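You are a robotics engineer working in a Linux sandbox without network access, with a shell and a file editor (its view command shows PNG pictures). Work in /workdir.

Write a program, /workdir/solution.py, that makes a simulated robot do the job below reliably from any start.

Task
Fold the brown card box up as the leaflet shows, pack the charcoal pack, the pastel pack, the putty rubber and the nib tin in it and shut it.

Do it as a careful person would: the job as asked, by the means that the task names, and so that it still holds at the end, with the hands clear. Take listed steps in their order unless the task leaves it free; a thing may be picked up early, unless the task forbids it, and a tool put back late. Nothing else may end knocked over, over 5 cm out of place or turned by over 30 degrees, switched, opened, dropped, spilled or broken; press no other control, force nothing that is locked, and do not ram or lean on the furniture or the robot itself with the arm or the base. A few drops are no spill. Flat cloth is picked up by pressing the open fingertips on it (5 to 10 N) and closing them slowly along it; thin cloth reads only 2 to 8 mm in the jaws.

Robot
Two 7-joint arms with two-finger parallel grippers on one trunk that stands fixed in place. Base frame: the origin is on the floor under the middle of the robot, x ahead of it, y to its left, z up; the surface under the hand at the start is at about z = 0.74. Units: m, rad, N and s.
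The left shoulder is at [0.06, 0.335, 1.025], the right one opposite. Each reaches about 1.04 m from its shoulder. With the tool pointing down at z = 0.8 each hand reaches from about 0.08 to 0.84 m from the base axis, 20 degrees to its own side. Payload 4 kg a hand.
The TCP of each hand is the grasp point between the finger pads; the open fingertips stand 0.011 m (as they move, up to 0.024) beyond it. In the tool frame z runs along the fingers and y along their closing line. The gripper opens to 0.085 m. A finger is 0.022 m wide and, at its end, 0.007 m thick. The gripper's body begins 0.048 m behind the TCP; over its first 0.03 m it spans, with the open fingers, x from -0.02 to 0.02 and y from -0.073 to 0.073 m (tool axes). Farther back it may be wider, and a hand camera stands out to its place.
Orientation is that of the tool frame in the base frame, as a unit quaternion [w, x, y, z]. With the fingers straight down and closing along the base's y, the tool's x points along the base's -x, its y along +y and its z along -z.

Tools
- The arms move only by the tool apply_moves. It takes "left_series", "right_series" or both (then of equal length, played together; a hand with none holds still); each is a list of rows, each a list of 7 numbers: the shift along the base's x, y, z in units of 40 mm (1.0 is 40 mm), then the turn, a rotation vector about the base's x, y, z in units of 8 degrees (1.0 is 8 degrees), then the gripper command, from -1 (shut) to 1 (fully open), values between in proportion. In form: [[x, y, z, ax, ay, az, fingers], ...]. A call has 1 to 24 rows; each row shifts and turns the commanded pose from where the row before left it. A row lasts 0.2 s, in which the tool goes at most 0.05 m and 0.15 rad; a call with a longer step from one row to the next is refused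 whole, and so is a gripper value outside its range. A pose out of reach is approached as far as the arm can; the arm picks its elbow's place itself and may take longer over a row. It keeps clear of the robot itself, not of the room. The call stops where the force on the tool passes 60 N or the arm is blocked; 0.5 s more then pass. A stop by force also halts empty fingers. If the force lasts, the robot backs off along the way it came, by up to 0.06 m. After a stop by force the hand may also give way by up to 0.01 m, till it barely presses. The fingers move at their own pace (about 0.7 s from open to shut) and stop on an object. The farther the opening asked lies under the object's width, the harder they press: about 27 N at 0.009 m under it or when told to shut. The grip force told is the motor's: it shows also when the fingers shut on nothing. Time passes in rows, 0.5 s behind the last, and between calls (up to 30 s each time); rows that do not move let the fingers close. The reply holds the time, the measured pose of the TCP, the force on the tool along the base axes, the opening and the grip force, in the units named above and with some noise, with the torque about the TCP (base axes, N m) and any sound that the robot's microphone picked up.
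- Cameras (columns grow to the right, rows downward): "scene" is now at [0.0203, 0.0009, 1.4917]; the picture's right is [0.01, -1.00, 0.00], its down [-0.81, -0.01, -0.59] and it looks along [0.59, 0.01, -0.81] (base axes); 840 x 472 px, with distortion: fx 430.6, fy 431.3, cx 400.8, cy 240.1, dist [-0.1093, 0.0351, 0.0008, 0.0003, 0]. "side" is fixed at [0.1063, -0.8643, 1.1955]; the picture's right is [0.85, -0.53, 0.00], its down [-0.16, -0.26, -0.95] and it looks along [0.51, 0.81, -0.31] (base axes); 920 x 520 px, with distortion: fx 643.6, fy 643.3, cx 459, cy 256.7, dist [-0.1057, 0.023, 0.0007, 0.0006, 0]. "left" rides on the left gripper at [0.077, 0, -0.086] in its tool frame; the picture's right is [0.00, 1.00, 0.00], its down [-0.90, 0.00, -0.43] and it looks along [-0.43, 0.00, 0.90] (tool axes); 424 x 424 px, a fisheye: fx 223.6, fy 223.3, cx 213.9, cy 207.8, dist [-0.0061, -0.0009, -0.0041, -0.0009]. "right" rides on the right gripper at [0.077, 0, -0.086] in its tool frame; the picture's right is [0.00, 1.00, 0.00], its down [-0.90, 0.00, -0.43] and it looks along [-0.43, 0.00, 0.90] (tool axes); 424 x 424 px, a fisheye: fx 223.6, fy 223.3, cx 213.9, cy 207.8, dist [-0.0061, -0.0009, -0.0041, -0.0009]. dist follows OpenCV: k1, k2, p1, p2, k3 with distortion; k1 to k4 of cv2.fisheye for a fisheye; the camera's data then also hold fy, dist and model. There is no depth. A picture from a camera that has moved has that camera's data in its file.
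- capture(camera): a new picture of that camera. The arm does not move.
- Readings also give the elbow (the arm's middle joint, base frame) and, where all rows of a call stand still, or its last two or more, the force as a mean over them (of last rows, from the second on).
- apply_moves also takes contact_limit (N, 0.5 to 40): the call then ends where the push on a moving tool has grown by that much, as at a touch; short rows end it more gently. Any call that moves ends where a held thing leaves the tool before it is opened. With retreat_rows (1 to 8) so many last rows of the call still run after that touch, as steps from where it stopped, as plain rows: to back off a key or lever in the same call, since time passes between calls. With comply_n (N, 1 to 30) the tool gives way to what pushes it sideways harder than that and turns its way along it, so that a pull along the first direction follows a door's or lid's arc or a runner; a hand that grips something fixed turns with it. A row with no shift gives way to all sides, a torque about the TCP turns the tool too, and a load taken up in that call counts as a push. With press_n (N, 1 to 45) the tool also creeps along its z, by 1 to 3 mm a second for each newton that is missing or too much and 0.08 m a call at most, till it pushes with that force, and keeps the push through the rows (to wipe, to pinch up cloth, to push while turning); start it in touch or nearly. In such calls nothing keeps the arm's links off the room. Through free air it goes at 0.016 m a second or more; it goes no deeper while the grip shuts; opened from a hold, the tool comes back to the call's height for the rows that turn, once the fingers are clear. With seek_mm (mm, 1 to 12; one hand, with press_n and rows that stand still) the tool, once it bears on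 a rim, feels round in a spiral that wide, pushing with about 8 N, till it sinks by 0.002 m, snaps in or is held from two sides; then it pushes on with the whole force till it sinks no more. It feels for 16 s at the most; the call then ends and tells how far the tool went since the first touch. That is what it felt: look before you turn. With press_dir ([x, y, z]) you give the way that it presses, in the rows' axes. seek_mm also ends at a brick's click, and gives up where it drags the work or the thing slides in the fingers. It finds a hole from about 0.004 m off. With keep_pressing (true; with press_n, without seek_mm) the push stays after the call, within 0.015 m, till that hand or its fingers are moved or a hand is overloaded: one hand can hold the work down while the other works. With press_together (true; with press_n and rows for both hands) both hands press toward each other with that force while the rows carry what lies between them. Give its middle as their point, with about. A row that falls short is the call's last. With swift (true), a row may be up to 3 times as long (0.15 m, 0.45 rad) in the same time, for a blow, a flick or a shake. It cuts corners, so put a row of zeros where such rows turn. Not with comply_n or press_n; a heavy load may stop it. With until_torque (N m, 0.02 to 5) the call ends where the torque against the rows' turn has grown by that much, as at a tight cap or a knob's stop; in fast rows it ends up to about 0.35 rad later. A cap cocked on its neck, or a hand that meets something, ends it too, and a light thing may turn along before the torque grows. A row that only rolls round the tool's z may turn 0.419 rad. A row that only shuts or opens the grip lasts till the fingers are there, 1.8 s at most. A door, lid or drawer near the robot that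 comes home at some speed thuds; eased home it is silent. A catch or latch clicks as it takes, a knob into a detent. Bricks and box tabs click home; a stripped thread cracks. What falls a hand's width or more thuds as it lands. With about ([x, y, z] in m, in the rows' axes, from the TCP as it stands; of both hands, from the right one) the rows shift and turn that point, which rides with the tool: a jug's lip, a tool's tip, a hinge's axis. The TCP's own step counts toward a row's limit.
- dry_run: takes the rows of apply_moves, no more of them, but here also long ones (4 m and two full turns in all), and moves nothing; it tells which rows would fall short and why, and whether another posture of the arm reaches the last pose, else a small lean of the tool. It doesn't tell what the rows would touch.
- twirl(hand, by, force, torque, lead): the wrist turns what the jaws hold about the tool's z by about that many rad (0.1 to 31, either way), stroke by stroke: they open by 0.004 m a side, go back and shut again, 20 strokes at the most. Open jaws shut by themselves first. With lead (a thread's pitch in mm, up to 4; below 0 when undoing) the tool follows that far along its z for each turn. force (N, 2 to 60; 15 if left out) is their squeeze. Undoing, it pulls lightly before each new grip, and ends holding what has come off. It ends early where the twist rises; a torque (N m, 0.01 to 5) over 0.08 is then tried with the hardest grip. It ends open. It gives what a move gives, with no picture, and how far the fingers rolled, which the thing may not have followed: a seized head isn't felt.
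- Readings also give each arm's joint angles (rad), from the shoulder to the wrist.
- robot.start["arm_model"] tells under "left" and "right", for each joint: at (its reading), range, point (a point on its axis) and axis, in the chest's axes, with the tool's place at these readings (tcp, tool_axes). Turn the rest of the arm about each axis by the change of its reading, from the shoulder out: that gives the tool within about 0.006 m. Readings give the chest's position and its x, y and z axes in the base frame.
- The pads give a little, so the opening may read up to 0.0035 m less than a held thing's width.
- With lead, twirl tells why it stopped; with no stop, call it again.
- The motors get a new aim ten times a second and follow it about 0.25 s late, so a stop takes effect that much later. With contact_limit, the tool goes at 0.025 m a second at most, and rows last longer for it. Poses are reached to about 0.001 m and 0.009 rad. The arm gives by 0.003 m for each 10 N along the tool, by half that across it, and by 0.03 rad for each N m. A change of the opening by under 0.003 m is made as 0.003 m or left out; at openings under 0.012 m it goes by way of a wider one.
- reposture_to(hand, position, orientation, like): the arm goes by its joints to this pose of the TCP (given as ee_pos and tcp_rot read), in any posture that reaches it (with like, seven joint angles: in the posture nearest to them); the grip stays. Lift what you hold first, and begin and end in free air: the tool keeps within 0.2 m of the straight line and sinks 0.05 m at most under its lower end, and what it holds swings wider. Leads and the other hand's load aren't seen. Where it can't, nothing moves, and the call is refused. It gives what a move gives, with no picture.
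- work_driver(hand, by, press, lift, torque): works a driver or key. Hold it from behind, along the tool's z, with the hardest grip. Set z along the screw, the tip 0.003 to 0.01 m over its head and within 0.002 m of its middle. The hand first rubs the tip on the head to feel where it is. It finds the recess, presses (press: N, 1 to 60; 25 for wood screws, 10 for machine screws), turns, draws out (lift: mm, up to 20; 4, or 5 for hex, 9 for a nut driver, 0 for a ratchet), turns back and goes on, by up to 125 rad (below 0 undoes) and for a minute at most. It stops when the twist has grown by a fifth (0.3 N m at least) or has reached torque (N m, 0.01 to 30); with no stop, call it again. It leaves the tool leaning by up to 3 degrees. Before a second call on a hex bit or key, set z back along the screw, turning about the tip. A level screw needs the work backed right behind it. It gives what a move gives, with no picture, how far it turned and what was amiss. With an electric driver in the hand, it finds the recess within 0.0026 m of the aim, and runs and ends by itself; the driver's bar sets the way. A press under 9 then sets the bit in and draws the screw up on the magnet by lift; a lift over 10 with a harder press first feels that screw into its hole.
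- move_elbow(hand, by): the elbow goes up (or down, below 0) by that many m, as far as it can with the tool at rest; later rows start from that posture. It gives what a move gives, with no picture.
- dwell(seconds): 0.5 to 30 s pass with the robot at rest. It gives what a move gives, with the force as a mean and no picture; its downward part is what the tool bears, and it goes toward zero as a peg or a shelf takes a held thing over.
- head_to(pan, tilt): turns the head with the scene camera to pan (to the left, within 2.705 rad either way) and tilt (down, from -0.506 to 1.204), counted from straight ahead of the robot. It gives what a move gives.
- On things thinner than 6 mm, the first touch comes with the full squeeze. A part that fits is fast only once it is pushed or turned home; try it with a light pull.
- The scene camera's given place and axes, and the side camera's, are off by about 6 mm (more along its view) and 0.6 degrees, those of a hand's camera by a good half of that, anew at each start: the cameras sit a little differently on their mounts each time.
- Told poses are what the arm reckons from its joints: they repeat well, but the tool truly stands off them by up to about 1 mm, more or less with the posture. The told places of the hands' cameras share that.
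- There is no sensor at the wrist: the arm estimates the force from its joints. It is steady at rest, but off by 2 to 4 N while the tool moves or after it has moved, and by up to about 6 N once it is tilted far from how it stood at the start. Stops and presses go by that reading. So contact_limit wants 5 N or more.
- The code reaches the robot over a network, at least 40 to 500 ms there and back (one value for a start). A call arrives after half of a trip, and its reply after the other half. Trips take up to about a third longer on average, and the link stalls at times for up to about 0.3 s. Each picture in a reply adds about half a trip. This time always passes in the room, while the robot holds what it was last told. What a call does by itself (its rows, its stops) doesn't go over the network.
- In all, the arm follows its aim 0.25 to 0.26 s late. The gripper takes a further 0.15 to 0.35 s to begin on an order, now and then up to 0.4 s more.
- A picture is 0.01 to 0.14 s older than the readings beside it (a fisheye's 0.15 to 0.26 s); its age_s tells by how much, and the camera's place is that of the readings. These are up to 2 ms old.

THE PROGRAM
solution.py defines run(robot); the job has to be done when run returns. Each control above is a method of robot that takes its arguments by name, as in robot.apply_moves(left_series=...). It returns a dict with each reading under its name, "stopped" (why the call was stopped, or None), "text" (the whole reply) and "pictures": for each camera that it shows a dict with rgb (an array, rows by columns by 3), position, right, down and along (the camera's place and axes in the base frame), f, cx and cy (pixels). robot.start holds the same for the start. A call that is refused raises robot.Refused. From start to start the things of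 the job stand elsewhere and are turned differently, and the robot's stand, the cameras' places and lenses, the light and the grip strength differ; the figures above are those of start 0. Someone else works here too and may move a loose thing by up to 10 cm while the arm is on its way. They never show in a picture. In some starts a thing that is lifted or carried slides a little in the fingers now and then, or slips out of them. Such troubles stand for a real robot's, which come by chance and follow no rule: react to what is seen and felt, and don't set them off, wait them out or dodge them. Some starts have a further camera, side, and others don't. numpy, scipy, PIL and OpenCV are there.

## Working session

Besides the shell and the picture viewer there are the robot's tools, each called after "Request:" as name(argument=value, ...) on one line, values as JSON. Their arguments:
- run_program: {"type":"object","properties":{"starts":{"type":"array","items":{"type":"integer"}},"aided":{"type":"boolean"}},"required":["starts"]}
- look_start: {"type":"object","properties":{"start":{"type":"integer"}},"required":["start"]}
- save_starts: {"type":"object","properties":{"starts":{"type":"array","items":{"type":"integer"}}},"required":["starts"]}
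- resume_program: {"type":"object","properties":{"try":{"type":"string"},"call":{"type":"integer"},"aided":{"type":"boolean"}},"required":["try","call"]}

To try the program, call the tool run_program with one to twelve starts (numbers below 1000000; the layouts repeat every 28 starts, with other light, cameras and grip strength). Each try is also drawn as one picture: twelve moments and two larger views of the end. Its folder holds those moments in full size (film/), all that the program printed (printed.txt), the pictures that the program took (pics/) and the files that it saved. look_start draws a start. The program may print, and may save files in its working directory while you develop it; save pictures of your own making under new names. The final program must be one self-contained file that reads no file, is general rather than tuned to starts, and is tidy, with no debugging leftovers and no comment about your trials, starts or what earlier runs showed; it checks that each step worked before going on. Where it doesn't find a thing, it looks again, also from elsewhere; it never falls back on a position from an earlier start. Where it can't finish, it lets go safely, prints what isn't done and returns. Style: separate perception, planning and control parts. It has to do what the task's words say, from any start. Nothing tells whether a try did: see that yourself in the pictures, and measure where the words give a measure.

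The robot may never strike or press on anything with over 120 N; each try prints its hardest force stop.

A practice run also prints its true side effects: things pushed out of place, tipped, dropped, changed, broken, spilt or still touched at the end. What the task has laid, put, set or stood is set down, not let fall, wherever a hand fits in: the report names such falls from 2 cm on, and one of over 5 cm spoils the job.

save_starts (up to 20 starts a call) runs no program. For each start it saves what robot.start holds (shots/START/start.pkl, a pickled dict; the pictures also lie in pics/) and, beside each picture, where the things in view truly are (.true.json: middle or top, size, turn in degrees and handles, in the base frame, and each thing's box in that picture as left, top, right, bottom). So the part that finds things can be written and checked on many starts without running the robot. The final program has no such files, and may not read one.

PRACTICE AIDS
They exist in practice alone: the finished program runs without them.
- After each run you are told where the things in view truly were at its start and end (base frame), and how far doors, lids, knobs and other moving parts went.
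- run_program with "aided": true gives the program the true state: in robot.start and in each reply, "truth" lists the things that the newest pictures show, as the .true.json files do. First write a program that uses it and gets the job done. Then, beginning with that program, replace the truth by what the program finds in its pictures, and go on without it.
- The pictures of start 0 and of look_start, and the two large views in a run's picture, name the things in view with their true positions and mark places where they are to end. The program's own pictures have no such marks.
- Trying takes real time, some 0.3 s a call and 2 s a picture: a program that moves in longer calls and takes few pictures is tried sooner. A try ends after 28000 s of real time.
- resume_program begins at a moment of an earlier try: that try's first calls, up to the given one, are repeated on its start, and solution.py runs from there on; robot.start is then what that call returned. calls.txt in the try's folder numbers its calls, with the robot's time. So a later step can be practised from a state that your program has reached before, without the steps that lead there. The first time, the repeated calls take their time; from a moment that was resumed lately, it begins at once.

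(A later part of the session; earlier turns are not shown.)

View /workdir/pics/m.png

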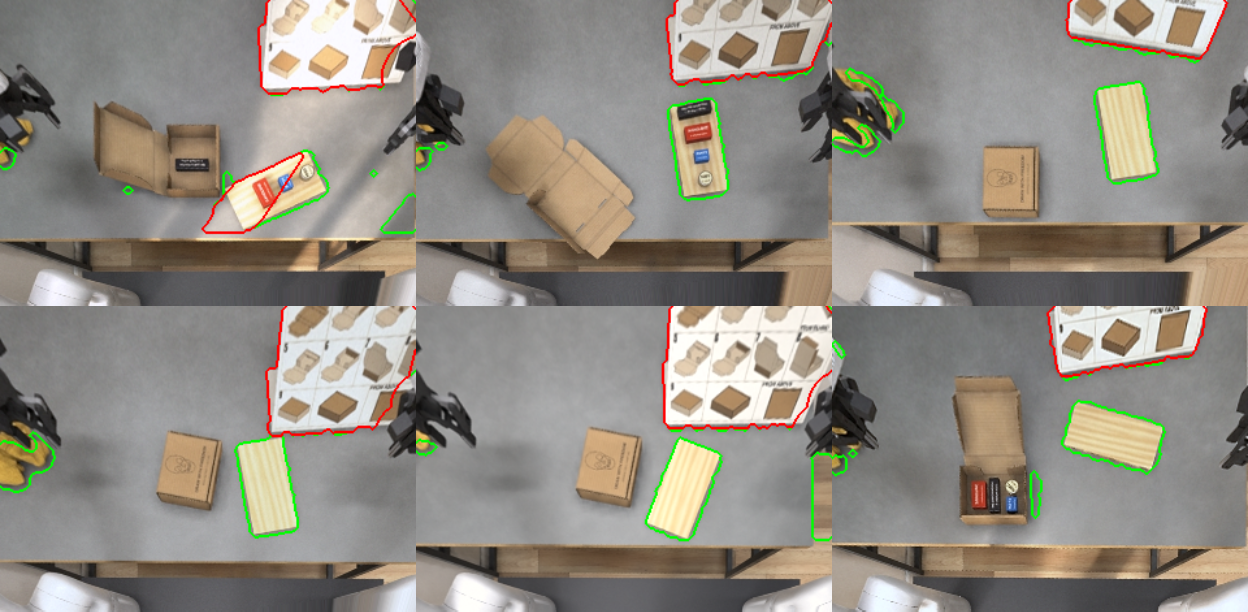

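```bash
cd /workdir && wc -l src/*.py build.py && cat build.py
```

```text
  186 src/1_model.py
  354 src/2_perception.py
  586 src/3_planning.py
  255 src/4_control.py
  219 src/5_job.py
  218 src/dev.py
   14 build.py
 1832 total
"""python3 build.py [dev|lib] [from=RUN:step] [last=step] [real] [extra.py]"""
import sys,glob
args=sys.argv[1:]; opt=dict(a.split('=') for a in args if '=' in a)
parts=[open(f).read().rstrip('\n')+'\n' for f in sorted(glob.glob('/workdir/src/[0-9]_*.py'))]
if 'dev' in args:
    parts.append(open('/workdir/src/dev.py').read())
    if 'from' in opt:
        run,step=opt['from'].split(':'); raw=open(glob.glob(f'/workdir/runs/{run}*/state_{step}.pkl')[0],'rb').read()
        import pickle; print('call',pickle.loads(raw)['call'])
        parts.append(f'DEV.update(first="{step}",state="{raw.hex()}")\n')
    if 'last' in opt: parts.append(f'DEV.update(last="{opt["last"]}")\n')
    if 'real' in args: parts.append('DEV.update(truth=False)\n')
parts+=[open(f).read() for f in args if f.endswith('.py')]
open('/workdir/lib.py' if 'lib' in args else '/workdir/solution.py','w').write('\n\n'.join(parts))
```

```bash
cd /workdir && cat src/1_model.py src/2_perception.py
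```

```text
"""Fold the card box as its leaflet shows, pack the four goods and shut the lid.

Lengths are in mm and angles in degrees. The table frame is the robot's base frame
lowered onto the table top. The box frame has its origin under the middle of the
box's floor, x to the box's right and y toward its lid.
"""
from typing import NamedTuple

import cv2
import numpy as np
from scipy import ndimage
from scipy.optimize import least_squares
from scipy.spatial.transform import Rotation

HANDS = ("left", "right")
OTHER = {"left": "right", "right": "left"}
SIGN = {"left": -1, "right": 1}
TABLE = np.array([0.0, 0.0, 740.0])
UP = np.array([0.0, 0.0, 1.0])


class Trouble(Exception):
    """A step did not go as planned."""


# ---------------------------------------------------------------------------
# Geometry and the model of the box
# ---------------------------------------------------------------------------

def sin(degrees):
    return np.sin(np.radians(degrees))


def cos(degrees):
    return np.cos(np.radians(degrees))


def heading(degrees):
    return np.array([cos(degrees), sin(degrees)])


def wrap(degrees, period=360):
    return (degrees + period / 2) % period - period / 2


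def unit(vector):
    vector = np.asarray(vector, float)
    return vector / np.maximum(np.linalg.norm(vector, axis=-1, keepdims=True), 1e-9)


def turning(vector):
    """The matrix of a rotation vector given in degrees."""
    return Rotation.from_rotvec(np.radians(vector)).as_matrix()


class Place(NamedTuple):
    """Where a thing lies on the table."""
    x: float
    y: float
    yaw: float

    def rotation(self):
        return turning(UP * self.yaw)

    def to_table(self, points):
        return np.asarray(points) @ self.rotation().T + (self.x, self.y, 0)

    def to_own(self, points):
        return (np.asarray(points) - (self.x, self.y, 0)) @ self.rotation()


def apart(first, second):
    """How far two places of the box differ, at its rim."""
    return np.hypot(first.x - second.x, first.y - second.y) + 2 * abs(wrap(first.yaw - second.yaw))


CARD = 3.0
HALF_WIDTH = 91.5
HALF_DEPTH = 76.6
WALL = 47.0
LID = 142.9


class Panel(NamedTuple):
    """A panel of the flat blank; it folds up about a line through `hinge`."""
    parent: str
    hinge: tuple
    outward: tuple
    outline: list


def blank_panels():
    def band(half, y, far_half, far_y):
        return [(-half, y), (half, y), (far_half, far_y), (-far_half, far_y)]

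    panels = {
        "floor": Panel("", (0, 0), (0, 1), band(91.5, -76.6, 91.5, 76.6)),
        "front wall": Panel("floor", (0, -76.6), (0, -1), band(91.5, -76.6, 91.5, -123.5)),
        "wall top": Panel("front wall", (0, -123.5), (0, -1), band(88, -123.5, 88, -130.4)),
        "inner wall": Panel("wall top", (0, -130.4), (0, -1), band(88, -130.4, 87, -177.5)),
        "back wall": Panel("floor", (0, 76.6), (0, 1), band(91.5, 76.6, 91.5, 123.6)),
        "lid": Panel("back wall", (0, 123.6), (0, 1), band(87, 123.6, 87, 266.5)),
        "lid flap": Panel("lid", (0, 266.5), (0, 1), band(81, 266.5, 72, 304)),
    }
    pairs = {
        "side": Panel("floor", (91.5, 0), (1, 0),
                      [(91.5, -73.2), (138.8, -73.2), (138.8, 73.2), (91.5, 73.2)]),
        "back ear": Panel("side", (116, 73.2), (0, 1),
                          [(94, 73.2), (138, 73.2), (138, 108), (128, 126.4), (94, 126.4)]),
        "front ear": Panel("side", (116, -73.2), (0, -1),
                           [(94, -73.2), (138, -73.2), (138, -114), (128, -131.6), (94, -131.6)]),
        "lid wing": Panel("lid", (87, 200), (1, 0),
                          [(87, 128.5), (100, 135.5), (110, 145), (119, 157.5), (126, 172),
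                           (126, 246), (87, 259)]),
    }
    for side, sign in SIGN.items():
        for name, panel in pairs.items():
            mirror = np.array([sign, 1])
            parent = f"{side} side" if panel.parent == "side" else panel.parent
            panels[f"{side} {name}"] = Panel(parent, *(mirror * part for part in panel[1:]))
    return {name: Panel(p.parent, *(np.array(part, float) for part in p[1:]))
            for name, p in panels.items()}


PANELS = blank_panels()
FLAT = {name: 0.0 for name in PANELS if name != "floor"}


class Box(NamedTuple):
    """The state of the box. Tipped, it lies on back wall and lid with its tray raised."""
    place: Place
    angles: dict
    tipped: bool = False

    def folded(self, angles):
        return self._replace(angles={**self.angles, **angles})

    def frames(self):
        """For each panel, the 4 x 4 map from the flat blank to the box frame."""
        frames = {"floor": np.eye(4)}
        for name, angle in self.angles.items():
            panel = PANELS[name]
            pivot = np.r_[panel.hinge, CARD / 2]
            fold = np.eye(4)
            fold[:3, :3] = turning(np.array([panel.outward[1], -panel.outward[0], 0]) * angle)
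            fold[:3, 3] = pivot - fold[:3, :3] @ pivot
            frames[name] = frames[panel.parent] @ fold
        if self.tipped:
            ground = np.linalg.inv(frames["back wall"])
            frames = {name: ground @ frame for name, frame in frames.items()}
        return frames

    def faces(self, height=CARD / 2):
        """For each panel, its corners in the box frame."""
        return {name: PANELS[name].outline @ frame[:3, :2].T + frame[:3, 2] * height + frame[:3, 3]
                for name, frame in self.frames().items()}

    def rim_points(self):
        """Points along all panel edges, in the box frame."""
        return np.vstack([np.linspace(face, np.roll(face, 1, 0), 4, endpoint=False).reshape(-1, 3)
                          for face in self.faces().values()])


class Good(NamedTuple):
    """A thing to pack: its size, its look and its seat in the box frame."""
    length: float
    width: float
    height: float
    colour: str
    seat: tuple
    round: bool = False

    def distance(self, place, points):
        """How far the points are beside the good when it lies at that place; below zero over it."""
        own = np.abs(place.to_own(points)[..., :2])
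        if self.round:
            return np.linalg.norm(own, axis=-1) - self.width / 2
        return (own - (self.length / 2, self.width / 2)).max(-1)


GOODS = {
    "charcoal pack": Good(100, 30, 18, "black", (0, 4)),
    "pastel pack": Good(78, 42, 18, "red", (-50, 4)),
    "putty rubber": Good(42, 32, 17, "blue", (48, -22)),
    "nib tin": Good(43, 43, 18, "cream", (50, 30), round=True),
}
# ---------------------------------------------------------------------------
# Perception: pictures and the table
# ---------------------------------------------------------------------------

class Picture:
    """A camera picture. `mount` corrects the camera's told pose: a shift and a turn in its own axes."""

    def __init__(self, camera, shot, robot_balls, mount):
        self.camera = camera
        self.shot = shot
        self.robot_balls = robot_balls
        self.mount = mount
        self.rgb = shot["rgb"].astype(np.float32)
        self.balance(np.ones(3))

    def balance(self, grey):
        """Scale the colours so that the table is grey; card is then what is warm."""
        self.rgb = self.rgb * (np.mean(grey) / grey).astype(np.float32)
        self.warmth = self.rgb[..., 0] - self.rgb[..., 2]

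    def pose(self, mount=None):
        mount = self.mount if mount is None else mount
        axes = np.array([self.shot[axis] for axis in ("right", "down", "along")])
        axes = turning(mount[3:]) @ Rotation.from_matrix(axes).as_matrix()
        return np.array(self.shot["position"]) * 1000 - TABLE + mount[:3] @ axes, axes

    def project(self, points):
        origin, axes = self.pose()
        x, y, z = np.moveaxis((points - origin) @ axes.T, -1, 0)
        k = self.shot["dist"]
        if self.shot["model"] == "fisheye":
            radius = np.hypot(x, y) + 1e-9
            angle = np.arctan2(radius, z)
            scale = angle * np.polyval([*k[::-1], 1], angle ** 2) / radius
            u, v = x * scale, y * scale
        else:
            x, y = x / np.maximum(z, 1), y / np.maximum(z, 1)
            square = x * x + y * y
            scale = np.polyval([k[4], k[1], k[0], 1], square)
            u = x * scale + 2 * k[2] * x * y + k[3] * (square + 2 * x * x)
            v = y * scale + 2 * k[3] * x * y + k[2] * (square + 2 * y * y)
        return np.stack([self.shot["f"] * u + self.shot["cx"], self.shot["fy"] * v + self.shot["cy"]], -1)

    def sample(self, image, points):
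        """The image's values at a two-dimensional array of points in space."""
        return cv2.remap(image, self.project(points).astype(np.float32), None, cv2.INTER_CUBIC,
                         borderMode=cv2.BORDER_REPLICATE)

    def shows(self, points):
        """Whether the points are in the picture and not behind the robot."""
        pixels = self.project(points)
        shown = ((pixels > 4) & (pixels < np.array(self.rgb.shape[1::-1]) - 5)).all(-1)
        origin = self.pose()[0]
        rays = points - origin
        lengths = np.linalg.norm(rays, axis=-1)
        for *centre, radius in self.robot_balls:
            offset = centre - origin
            along = np.clip(rays @ offset / lengths, 0, lengths)
            shown &= offset @ offset - 2 * along * (rays @ offset) / lengths + along ** 2 > radius ** 2
        return shown


CELL = 4.0
GRID = np.stack([*np.mgrid[60:1000:CELL, -560:720:CELL], np.zeros((235, 320))], -1)


def cells(points):
    return (points[..., :2] - GRID[0, 0, :2]) / CELL


def table_colour(picture):
    """The commonest dull colour in the middle of the table."""
    points = GRID[65:165, 60:270]
    colours = picture.sample(picture.rgb, points)[picture.shows(points)]
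    colours = colours[(colours.min(1) > 50) & (colours.max(1) < 245)]
    saturation = 1 - colours.min(1) / colours.max(1)
    return np.median(colours[saturation < np.percentile(saturation, 20) + 0.08], axis=0)


def card_mask(rgb):
    red, green, blue = np.moveaxis(rgb + 1, -1, 0)
    return (red > 1.3 * blue) & (red < 3 * blue) & (red > 1.1 * green) & (green > 1.08 * blue) & (red > 45)


def shadow_of(box, origin):
    """The cells of the table that the box hides from a camera at `origin`."""
    mask = np.zeros(GRID.shape[:2], np.uint8)
    for face in box.faces().values():
        corners = box.place.to_table(face)
        corners = origin + (corners - origin) * origin[2] / (origin[2] - corners[:, 2:])
        cv2.fillPoly(mask, [np.round(cells(corners)[:, ::-1] * 16).astype(np.int32)], 1, shift=4)
    return mask > 0


def spread(mask, distance):
    return ndimage.distance_transform_edt(~mask) * CELL <= distance


def hulls(mask, least):
    """The convex hulls of the mask's patches that have at least so many cells."""
    filled = np.zeros(mask.shape, np.uint8)
    for contour in cv2.findContours(mask.astype(np.uint8), cv2.RETR_EXTERNAL, cv2.CHAIN_APPROX_SIMPLE)[0]:
        if cv2.contourArea(contour) >= least:
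            cv2.fillConvexPoly(filled, cv2.convexHull(contour), 1)
    return filled > 0


class Site:
    """What else stands on the table: low things, tall white ones and the front edge."""

    HEIGHTS = (35, 280)

    def __init__(self, picture, box):
        rgb = np.maximum(picture.sample(picture.rgb, GRID), 1)
        hidden = ~picture.shows(GRID)
        under_box = spread(shadow_of(box, picture.pose()[0]), 12)
        slope = np.max([ndimage.gaussian_gradient_magnitude(np.log(rgb[..., c]), 1) for c in range(3)], 0)
        dull = ndimage.gaussian_filter(1 - rgb.min(-1) / rgb.max(-1), 1) < 0.2
        patches, _ = ndimage.label(ndimage.binary_opening((slope < 0.035) & dull & ~hidden))
        beside_box = patches[spread(under_box, 12) & (patches > 0)]
        table = np.isin(patches, np.flatnonzero(np.bincount(beside_box) > 15))
        table &= np.isin(patches, np.flatnonzero(np.bincount(patches.ravel()) > 1500))
        self.front = np.percentile(GRID[np.argmax(table[:, 70:270], axis=0), 0, 0], 25) - 6
        taken = ~(spread(table, 6) | under_box | hidden) & (GRID[..., 0] > self.front + 12)
        taken = ndimage.binary_opening(taken, iterations=2)
        white = taken & dull & (rgb.mean(-1) > 1.2 * np.median(rgb[table]))
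        tall = spread(hulls(spread(ndimage.binary_opening(white, np.ones((3, 3))), 8), 600), 4) & taken
        self.distances = [(ndimage.distance_transform_edt(~mask) - ndimage.distance_transform_edt(mask)) * CELL
                          if mask.any() else np.full(mask.shape, 1e3) for mask in (taken, tall)]

    def clearance(self, points):
        """How far the points are from those things; below zero inside them."""
        index = np.moveaxis(cells(points), -1, 0)
        gaps = []
        for distances, height in zip(self.distances, self.HEIGHTS):
            beside = ndimage.map_coordinates(distances, index, order=1, mode="nearest")
            above = points[..., 2] - height
            gaps.append(np.where((beside > 0) & (above > 0), np.hypot(beside, above), np.maximum(beside, above)))
        return np.minimum(*gaps)


# ---------------------------------------------------------------------------
# Perception: the box
# ---------------------------------------------------------------------------

def search_box(picture, box):
    """The place where the box's outline best matches the card-coloured part of the table."""
    evidence = np.where(card_mask(picture.sample(picture.rgb, GRID)), 1.0, -1.0) * picture.shows(GRID)
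    evidence = evidence.astype(np.float32)
    origin = picture.pose()[0]
    place = box.place
    for yaws in (np.arange(-180, 180, 5.0), np.arange(-6, 7, 1.5)):
        matches = []
        anchor = np.round(cells(np.array(place))).astype(int)
        x, y = GRID[tuple(anchor)][:2]
        for yaw in place.yaw + yaws:
            inside = shadow_of(box._replace(place=Place(x, y, yaw)), origin)
            template = inside - 1.0 * (ndimage.binary_dilation(inside, iterations=4) & ~inside)
            rows, columns = ndimage.find_objects((template != 0).astype(int))[0]
            scores = cv2.filter2D(evidence, -1, template[rows, columns].astype(np.float32),
                                  anchor=(int(anchor[1] - columns.start), int(anchor[0] - rows.start)),
                                  borderType=cv2.BORDER_CONSTANT)
            best = np.unravel_index(scores.argmax(), scores.shape)
            matches.append((scores[best], Place(*GRID[best][:2], wrap(yaw))))
        place = max(matches)[1]
    return box._replace(place=place)


def edge_samples():
    """Points along every panel's edges: its index, the point, and the directions along and out."""
    samples = []
    for index, panel in enumerate(PANELS.values()):
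        for start, end in zip(panel.outline, np.roll(panel.outline, -1, 0)):
            count = int(np.linalg.norm(end - start) / 6)
            along = unit(end - start)
            out = np.array([along[1], -along[0]])
            out *= np.sign(out @ (start - panel.outline.mean(0)))
            samples += [(index, (*point, CARD / 2), (*along, 0), (*out, 0))
                        for point in np.linspace(start, end, count + 1)[1:-1]]
    return [np.array(column) for column in zip(*samples)]


EDGE_PANEL, EDGE_POINT, EDGE_ALONG, EDGE_OUT = edge_samples()


def panel_frames(box):
    """For each panel, the rotation and shift from the flat blank to the table frame."""
    frames = np.array(list(box.frames().values()))
    return box.place.rotation() @ frames[:, :3, :3], box.place.to_table(frames[:, :3, 3])


def on_panels(frames, panels, vectors, shifted=True):
    rotations, shifts = frames
    return np.einsum("nij,nj->ni", rotations[panels], vectors) + shifts[panels] * shifted


def card_on_rays(frames, origin, points, margin):
    """For each panel and point, how far before the point the ray from the camera meets that panel."""
    lengths = np.linalg.norm(points - origin, axis=1)
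    before = np.full((len(PANELS), len(points)), -np.inf)
    for index, (panel, rotation, shift) in enumerate(zip(PANELS.values(), *frames)):
        eye, rays = (origin - shift) @ rotation, (points - origin) @ rotation
        share = (CARD / 2 - eye[2]) / (rays[:, 2] + 1e-9)
        spots = eye[:2] + share[:, None] * rays[:, :2]
        sides = unit(np.roll(panel.outline, -1, 0) - panel.outline)[:, ::-1] * (1, -1)
        sides *= np.sign(np.sum(sides * (panel.outline - panel.outline.mean(0)), 1))[:, None]
        inside = (spots @ sides.T - np.sum(sides * panel.outline, 1) < margin).all(1) & (share > 0)
        before[index, inside] = ((1 - share) * lengths)[inside]
    return before


class Edges:
    """The box's edges that a picture should show, and how the picture changes across them."""

    def __init__(self, picture, box, chosen=slice(None)):
        frames = panel_frames(box)
        origin = picture.pose()[0]
        panels, local = EDGE_PANEL[chosen], EDGE_POINT[chosen]
        along = on_panels(frames, panels, EDGE_ALONG[chosen], False)
        across = unit(np.cross(along, on_panels(frames, panels, local) - origin))
        across *= np.sign(np.sum(across * on_panels(frames, panels, EDGE_OUT[chosen], False), 1))[:, None]
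        local = local + UP * np.sign(np.sum(across * frames[0][panels, :, 2], 1))[:, None] * CARD / 2
        points = on_panels(frames, panels, local)
        pixel = np.linalg.norm(points - origin, axis=1) / picture.shot["f"]
        covering = card_on_rays(frames, origin, points, 1)
        covering[panels, np.arange(len(panels))] = -np.inf
        beyond = card_on_rays(frames, origin, points + across * (2.5 * pixel)[:, None], 1).max(0)
        seen = (covering.max(0) < 3) & picture.shows(points)
        self.picture = picture
        self.outer = (beyond == -np.inf)[seen]
        self.panels, self.local, self.points = panels[seen], local[seen], points[seen]
        self.along, self.across, self.pixel = along[seen], across[seen], pixel[seen]

    def profiles(self, image, offsets):
        """The image across each edge, at offsets in pixels, averaged a little along the edge."""
        steps = (self.across * self.pixel[:, None])[:, None] * offsets[:, None]
        return np.mean([self.picture.sample(image, (self.points + self.along * shift)[:, None] + steps)
                        for shift in (-2, 0, 2)], axis=0)

    def measure(self, reach):
        """How many pixels farther out each outer edge lies, and whether it was found."""
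        offsets = np.arange(-reach - 2, reach + 2.1, 0.5)
        warmth = self.profiles(self.picture.warmth, offsets)
        drop = -ndimage.gaussian_filter1d(warmth, 1.6, order=1, mode="nearest") * 2
        best = np.argmax(drop[:, 4:-4] * np.exp(-0.3 * (offsets[4:-4] / reach) ** 2), axis=1) + 4
        left, peak, right = (drop[np.arange(len(best)), best + step] for step in (-1, 0, 1))
        found = self.outer & (peak > 6) & (peak >= left) & (peak >= right)
        return offsets[best] + 0.25 * (left - right) / np.minimum(left - 2 * peak + right, -1e-6), found


def fit_box(pictures, box, hinges=(), calibrate=False, reaches=(6, 4, 3, 2, 2)):
    """Move the box, these hinges and perhaps the camera mounts until the outlines match the pictures.

    Returns the box and the share of its outline that was found where it should be.
    """
    cameras = sorted({picture.camera for picture in pictures}) if calibrate else []
    mounts = {picture.camera: picture.mount for picture in pictures}
    expected = np.r_[box.place, [box.angles[name] for name in hinges], np.zeros(6 * len(cameras))]
    doubt = np.r_[50, 50, 20, [8] * len(hinges), [4, 4, 4, 0.4, 0.4, 0.4] * len(cameras)]
    state = expected.copy()

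    def unpack(values):
        trial = box._replace(place=Place(*values[:3])).folded(dict(zip(hinges, values[3:])))
        return trial, {**mounts, **dict(zip(cameras, values[3 + len(hinges):].reshape(-1, 6)))}

    def misfit(values, sightings):
        trial, trial_mounts = unpack(values)
        frames = panel_frames(trial)
        parts = []
        for picture, panels, local, normals in sightings:
            origin, axes = picture.pose(trial_mounts[picture.camera])
            parts.append(np.sum((on_panels(frames, panels, local) - origin) @ axes.T * normals, 1))
        return np.concatenate(parts)

    for reach in reaches:
        sightings, wanted = [], 0
        for picture in pictures:
            edges = Edges(picture, unpack(state)[0])
            if not edges.outer.any():
                continue
            offset, found = edges.measure(reach)
            origin, axes = picture.pose()
            spots = edges.points + edges.across * (offset * edges.pixel)[:, None]
            normals = unit(np.cross(edges.along, spots - origin)) @ axes.T / edges.pixel[:, None]
            sightings.append((picture, edges.panels[found], edges.local[found], normals[found]))
            wanted += edges.outer.sum()
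        if wanted < 30:
            return box, 0.0
        errors = misfit(state, sightings)
        slopes = np.column_stack([(misfit(state + nudge, sightings) - errors) / 0.01
                                  for nudge in np.eye(len(state)) * 0.01])
        change = np.zeros(len(state))
        for _ in range(8):
            weights = 1 / (1 + ((errors + slopes @ change) / (reach / 4)) ** 2)
            change = np.linalg.solve(slopes.T * weights @ slopes + np.diag(doubt ** -2.0),
                                     (expected - state) / doubt ** 2 - slopes.T * weights @ errors)
        state += change
        for picture in pictures:
            picture.mount = unpack(state)[1][picture.camera]
    return unpack(state)[0], np.sum(np.abs(errors + slopes @ change) < 1) / wanted


# ---------------------------------------------------------------------------
# Perception: the goods
# ---------------------------------------------------------------------------

def colour_mask(colour, rgb):
    """Where the picture has this colour; brightness is judged against the picture's median."""
    red, green, blue = np.moveaxis(rgb, -1, 0)
    light = rgb.mean(-1) / np.median(rgb.mean(-1))
    dull = rgb.min(-1) > 0.65 * rgb.max(-1) - 8
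    return {"black": dull & (light < 0.6),
            "red": red > 1.55 * np.maximum(green, blue),
            "blue": (blue > 1.35 * red) & (blue > 1.1 * green),
            "cream": dull & (light > 1.05)}[colour]


def search_good(picture, site, good, middle, span, cell, foot=6.0, yaws=None):
    """The best match of a good's colour, outline and lettering within `span` of `middle`: (score, place)."""
    steps = np.arange(-span, span + cell, cell)
    points = np.stack([*np.meshgrid(middle[0] + steps, middle[1] + steps, indexing="ij"),
                       np.full((len(steps),) * 2, good.height + foot)], -1)
    rgb = np.maximum(picture.sample(picture.rgb, points), 1)
    shown = picture.shows(points) & (points[..., 0] > site.front) & (site.clearance(points + UP * 60) > 0)
    slopes = [ndimage.gaussian_filter(np.log(rgb + 15), (1, 1, 0), order=order) for order in ((1, 0, 0), (0, 1, 0))]
    slopes = slopes[0] + 1j * slopes[1]
    # Squaring doubles an edge's direction, so dark-to-light and light-to-dark count alike.
    edges = (slopes ** 2).sum(-1) / ((abs(slopes) ** 2).sum(-1) + 3 * 0.025 ** 2) * shown
    colour = colour_mask(good.colour, rgb) * shown
    green = np.log(rgb[..., 1] + 15)
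    marks = abs(green - ndimage.median_filter(green, int(6 / cell) * 2 + 1)) > 0.1

    def matched(image, template):
        return cv2.filter2D(image.astype(np.float32), -1, template.astype(np.float32),
                            borderType=cv2.BORDER_CONSTANT)

    half = int((good.length / 2 + 20) / cell)
    offsets = np.stack([*np.mgrid[-half:half + 1, -half:half + 1], np.zeros((2 * half + 1,) * 2)], -1) * cell
    matches = []
    for yaw in (0,) if good.round else yaws or range(0, 180, int(4 * cell)):
        distance = good.distance(Place(0, 0, yaw), offsets)
        normal = np.gradient(distance, axis=0) + 1j * np.gradient(distance, axis=1)
        outline = np.exp(-(distance / (cell + 0.5)) ** 2) * normal ** 2
        outline /= abs(outline).sum()
        inside, ring = distance < -1, (distance > 3) & (distance < 14)
        filled = matched(colour, inside / inside.sum())
        scores = matched(edges.real, outline.real) + matched(edges.imag, outline.imag)
        lettering = matched(marks, (distance < -7) / (distance < -7).sum())
        scores *= np.minimum(filled / 0.4, 1)
        scores += 0.4 * (filled - matched(colour, ring / ring.sum()) * (not good.round))
        scores *= np.clip(lettering / 0.2, 0.3, 1)
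        best = np.unravel_index(scores.argmax(), scores.shape)
        matches.append((float(scores[best]), Place(*points[best][:2], yaw)))
    return max(matches)
```

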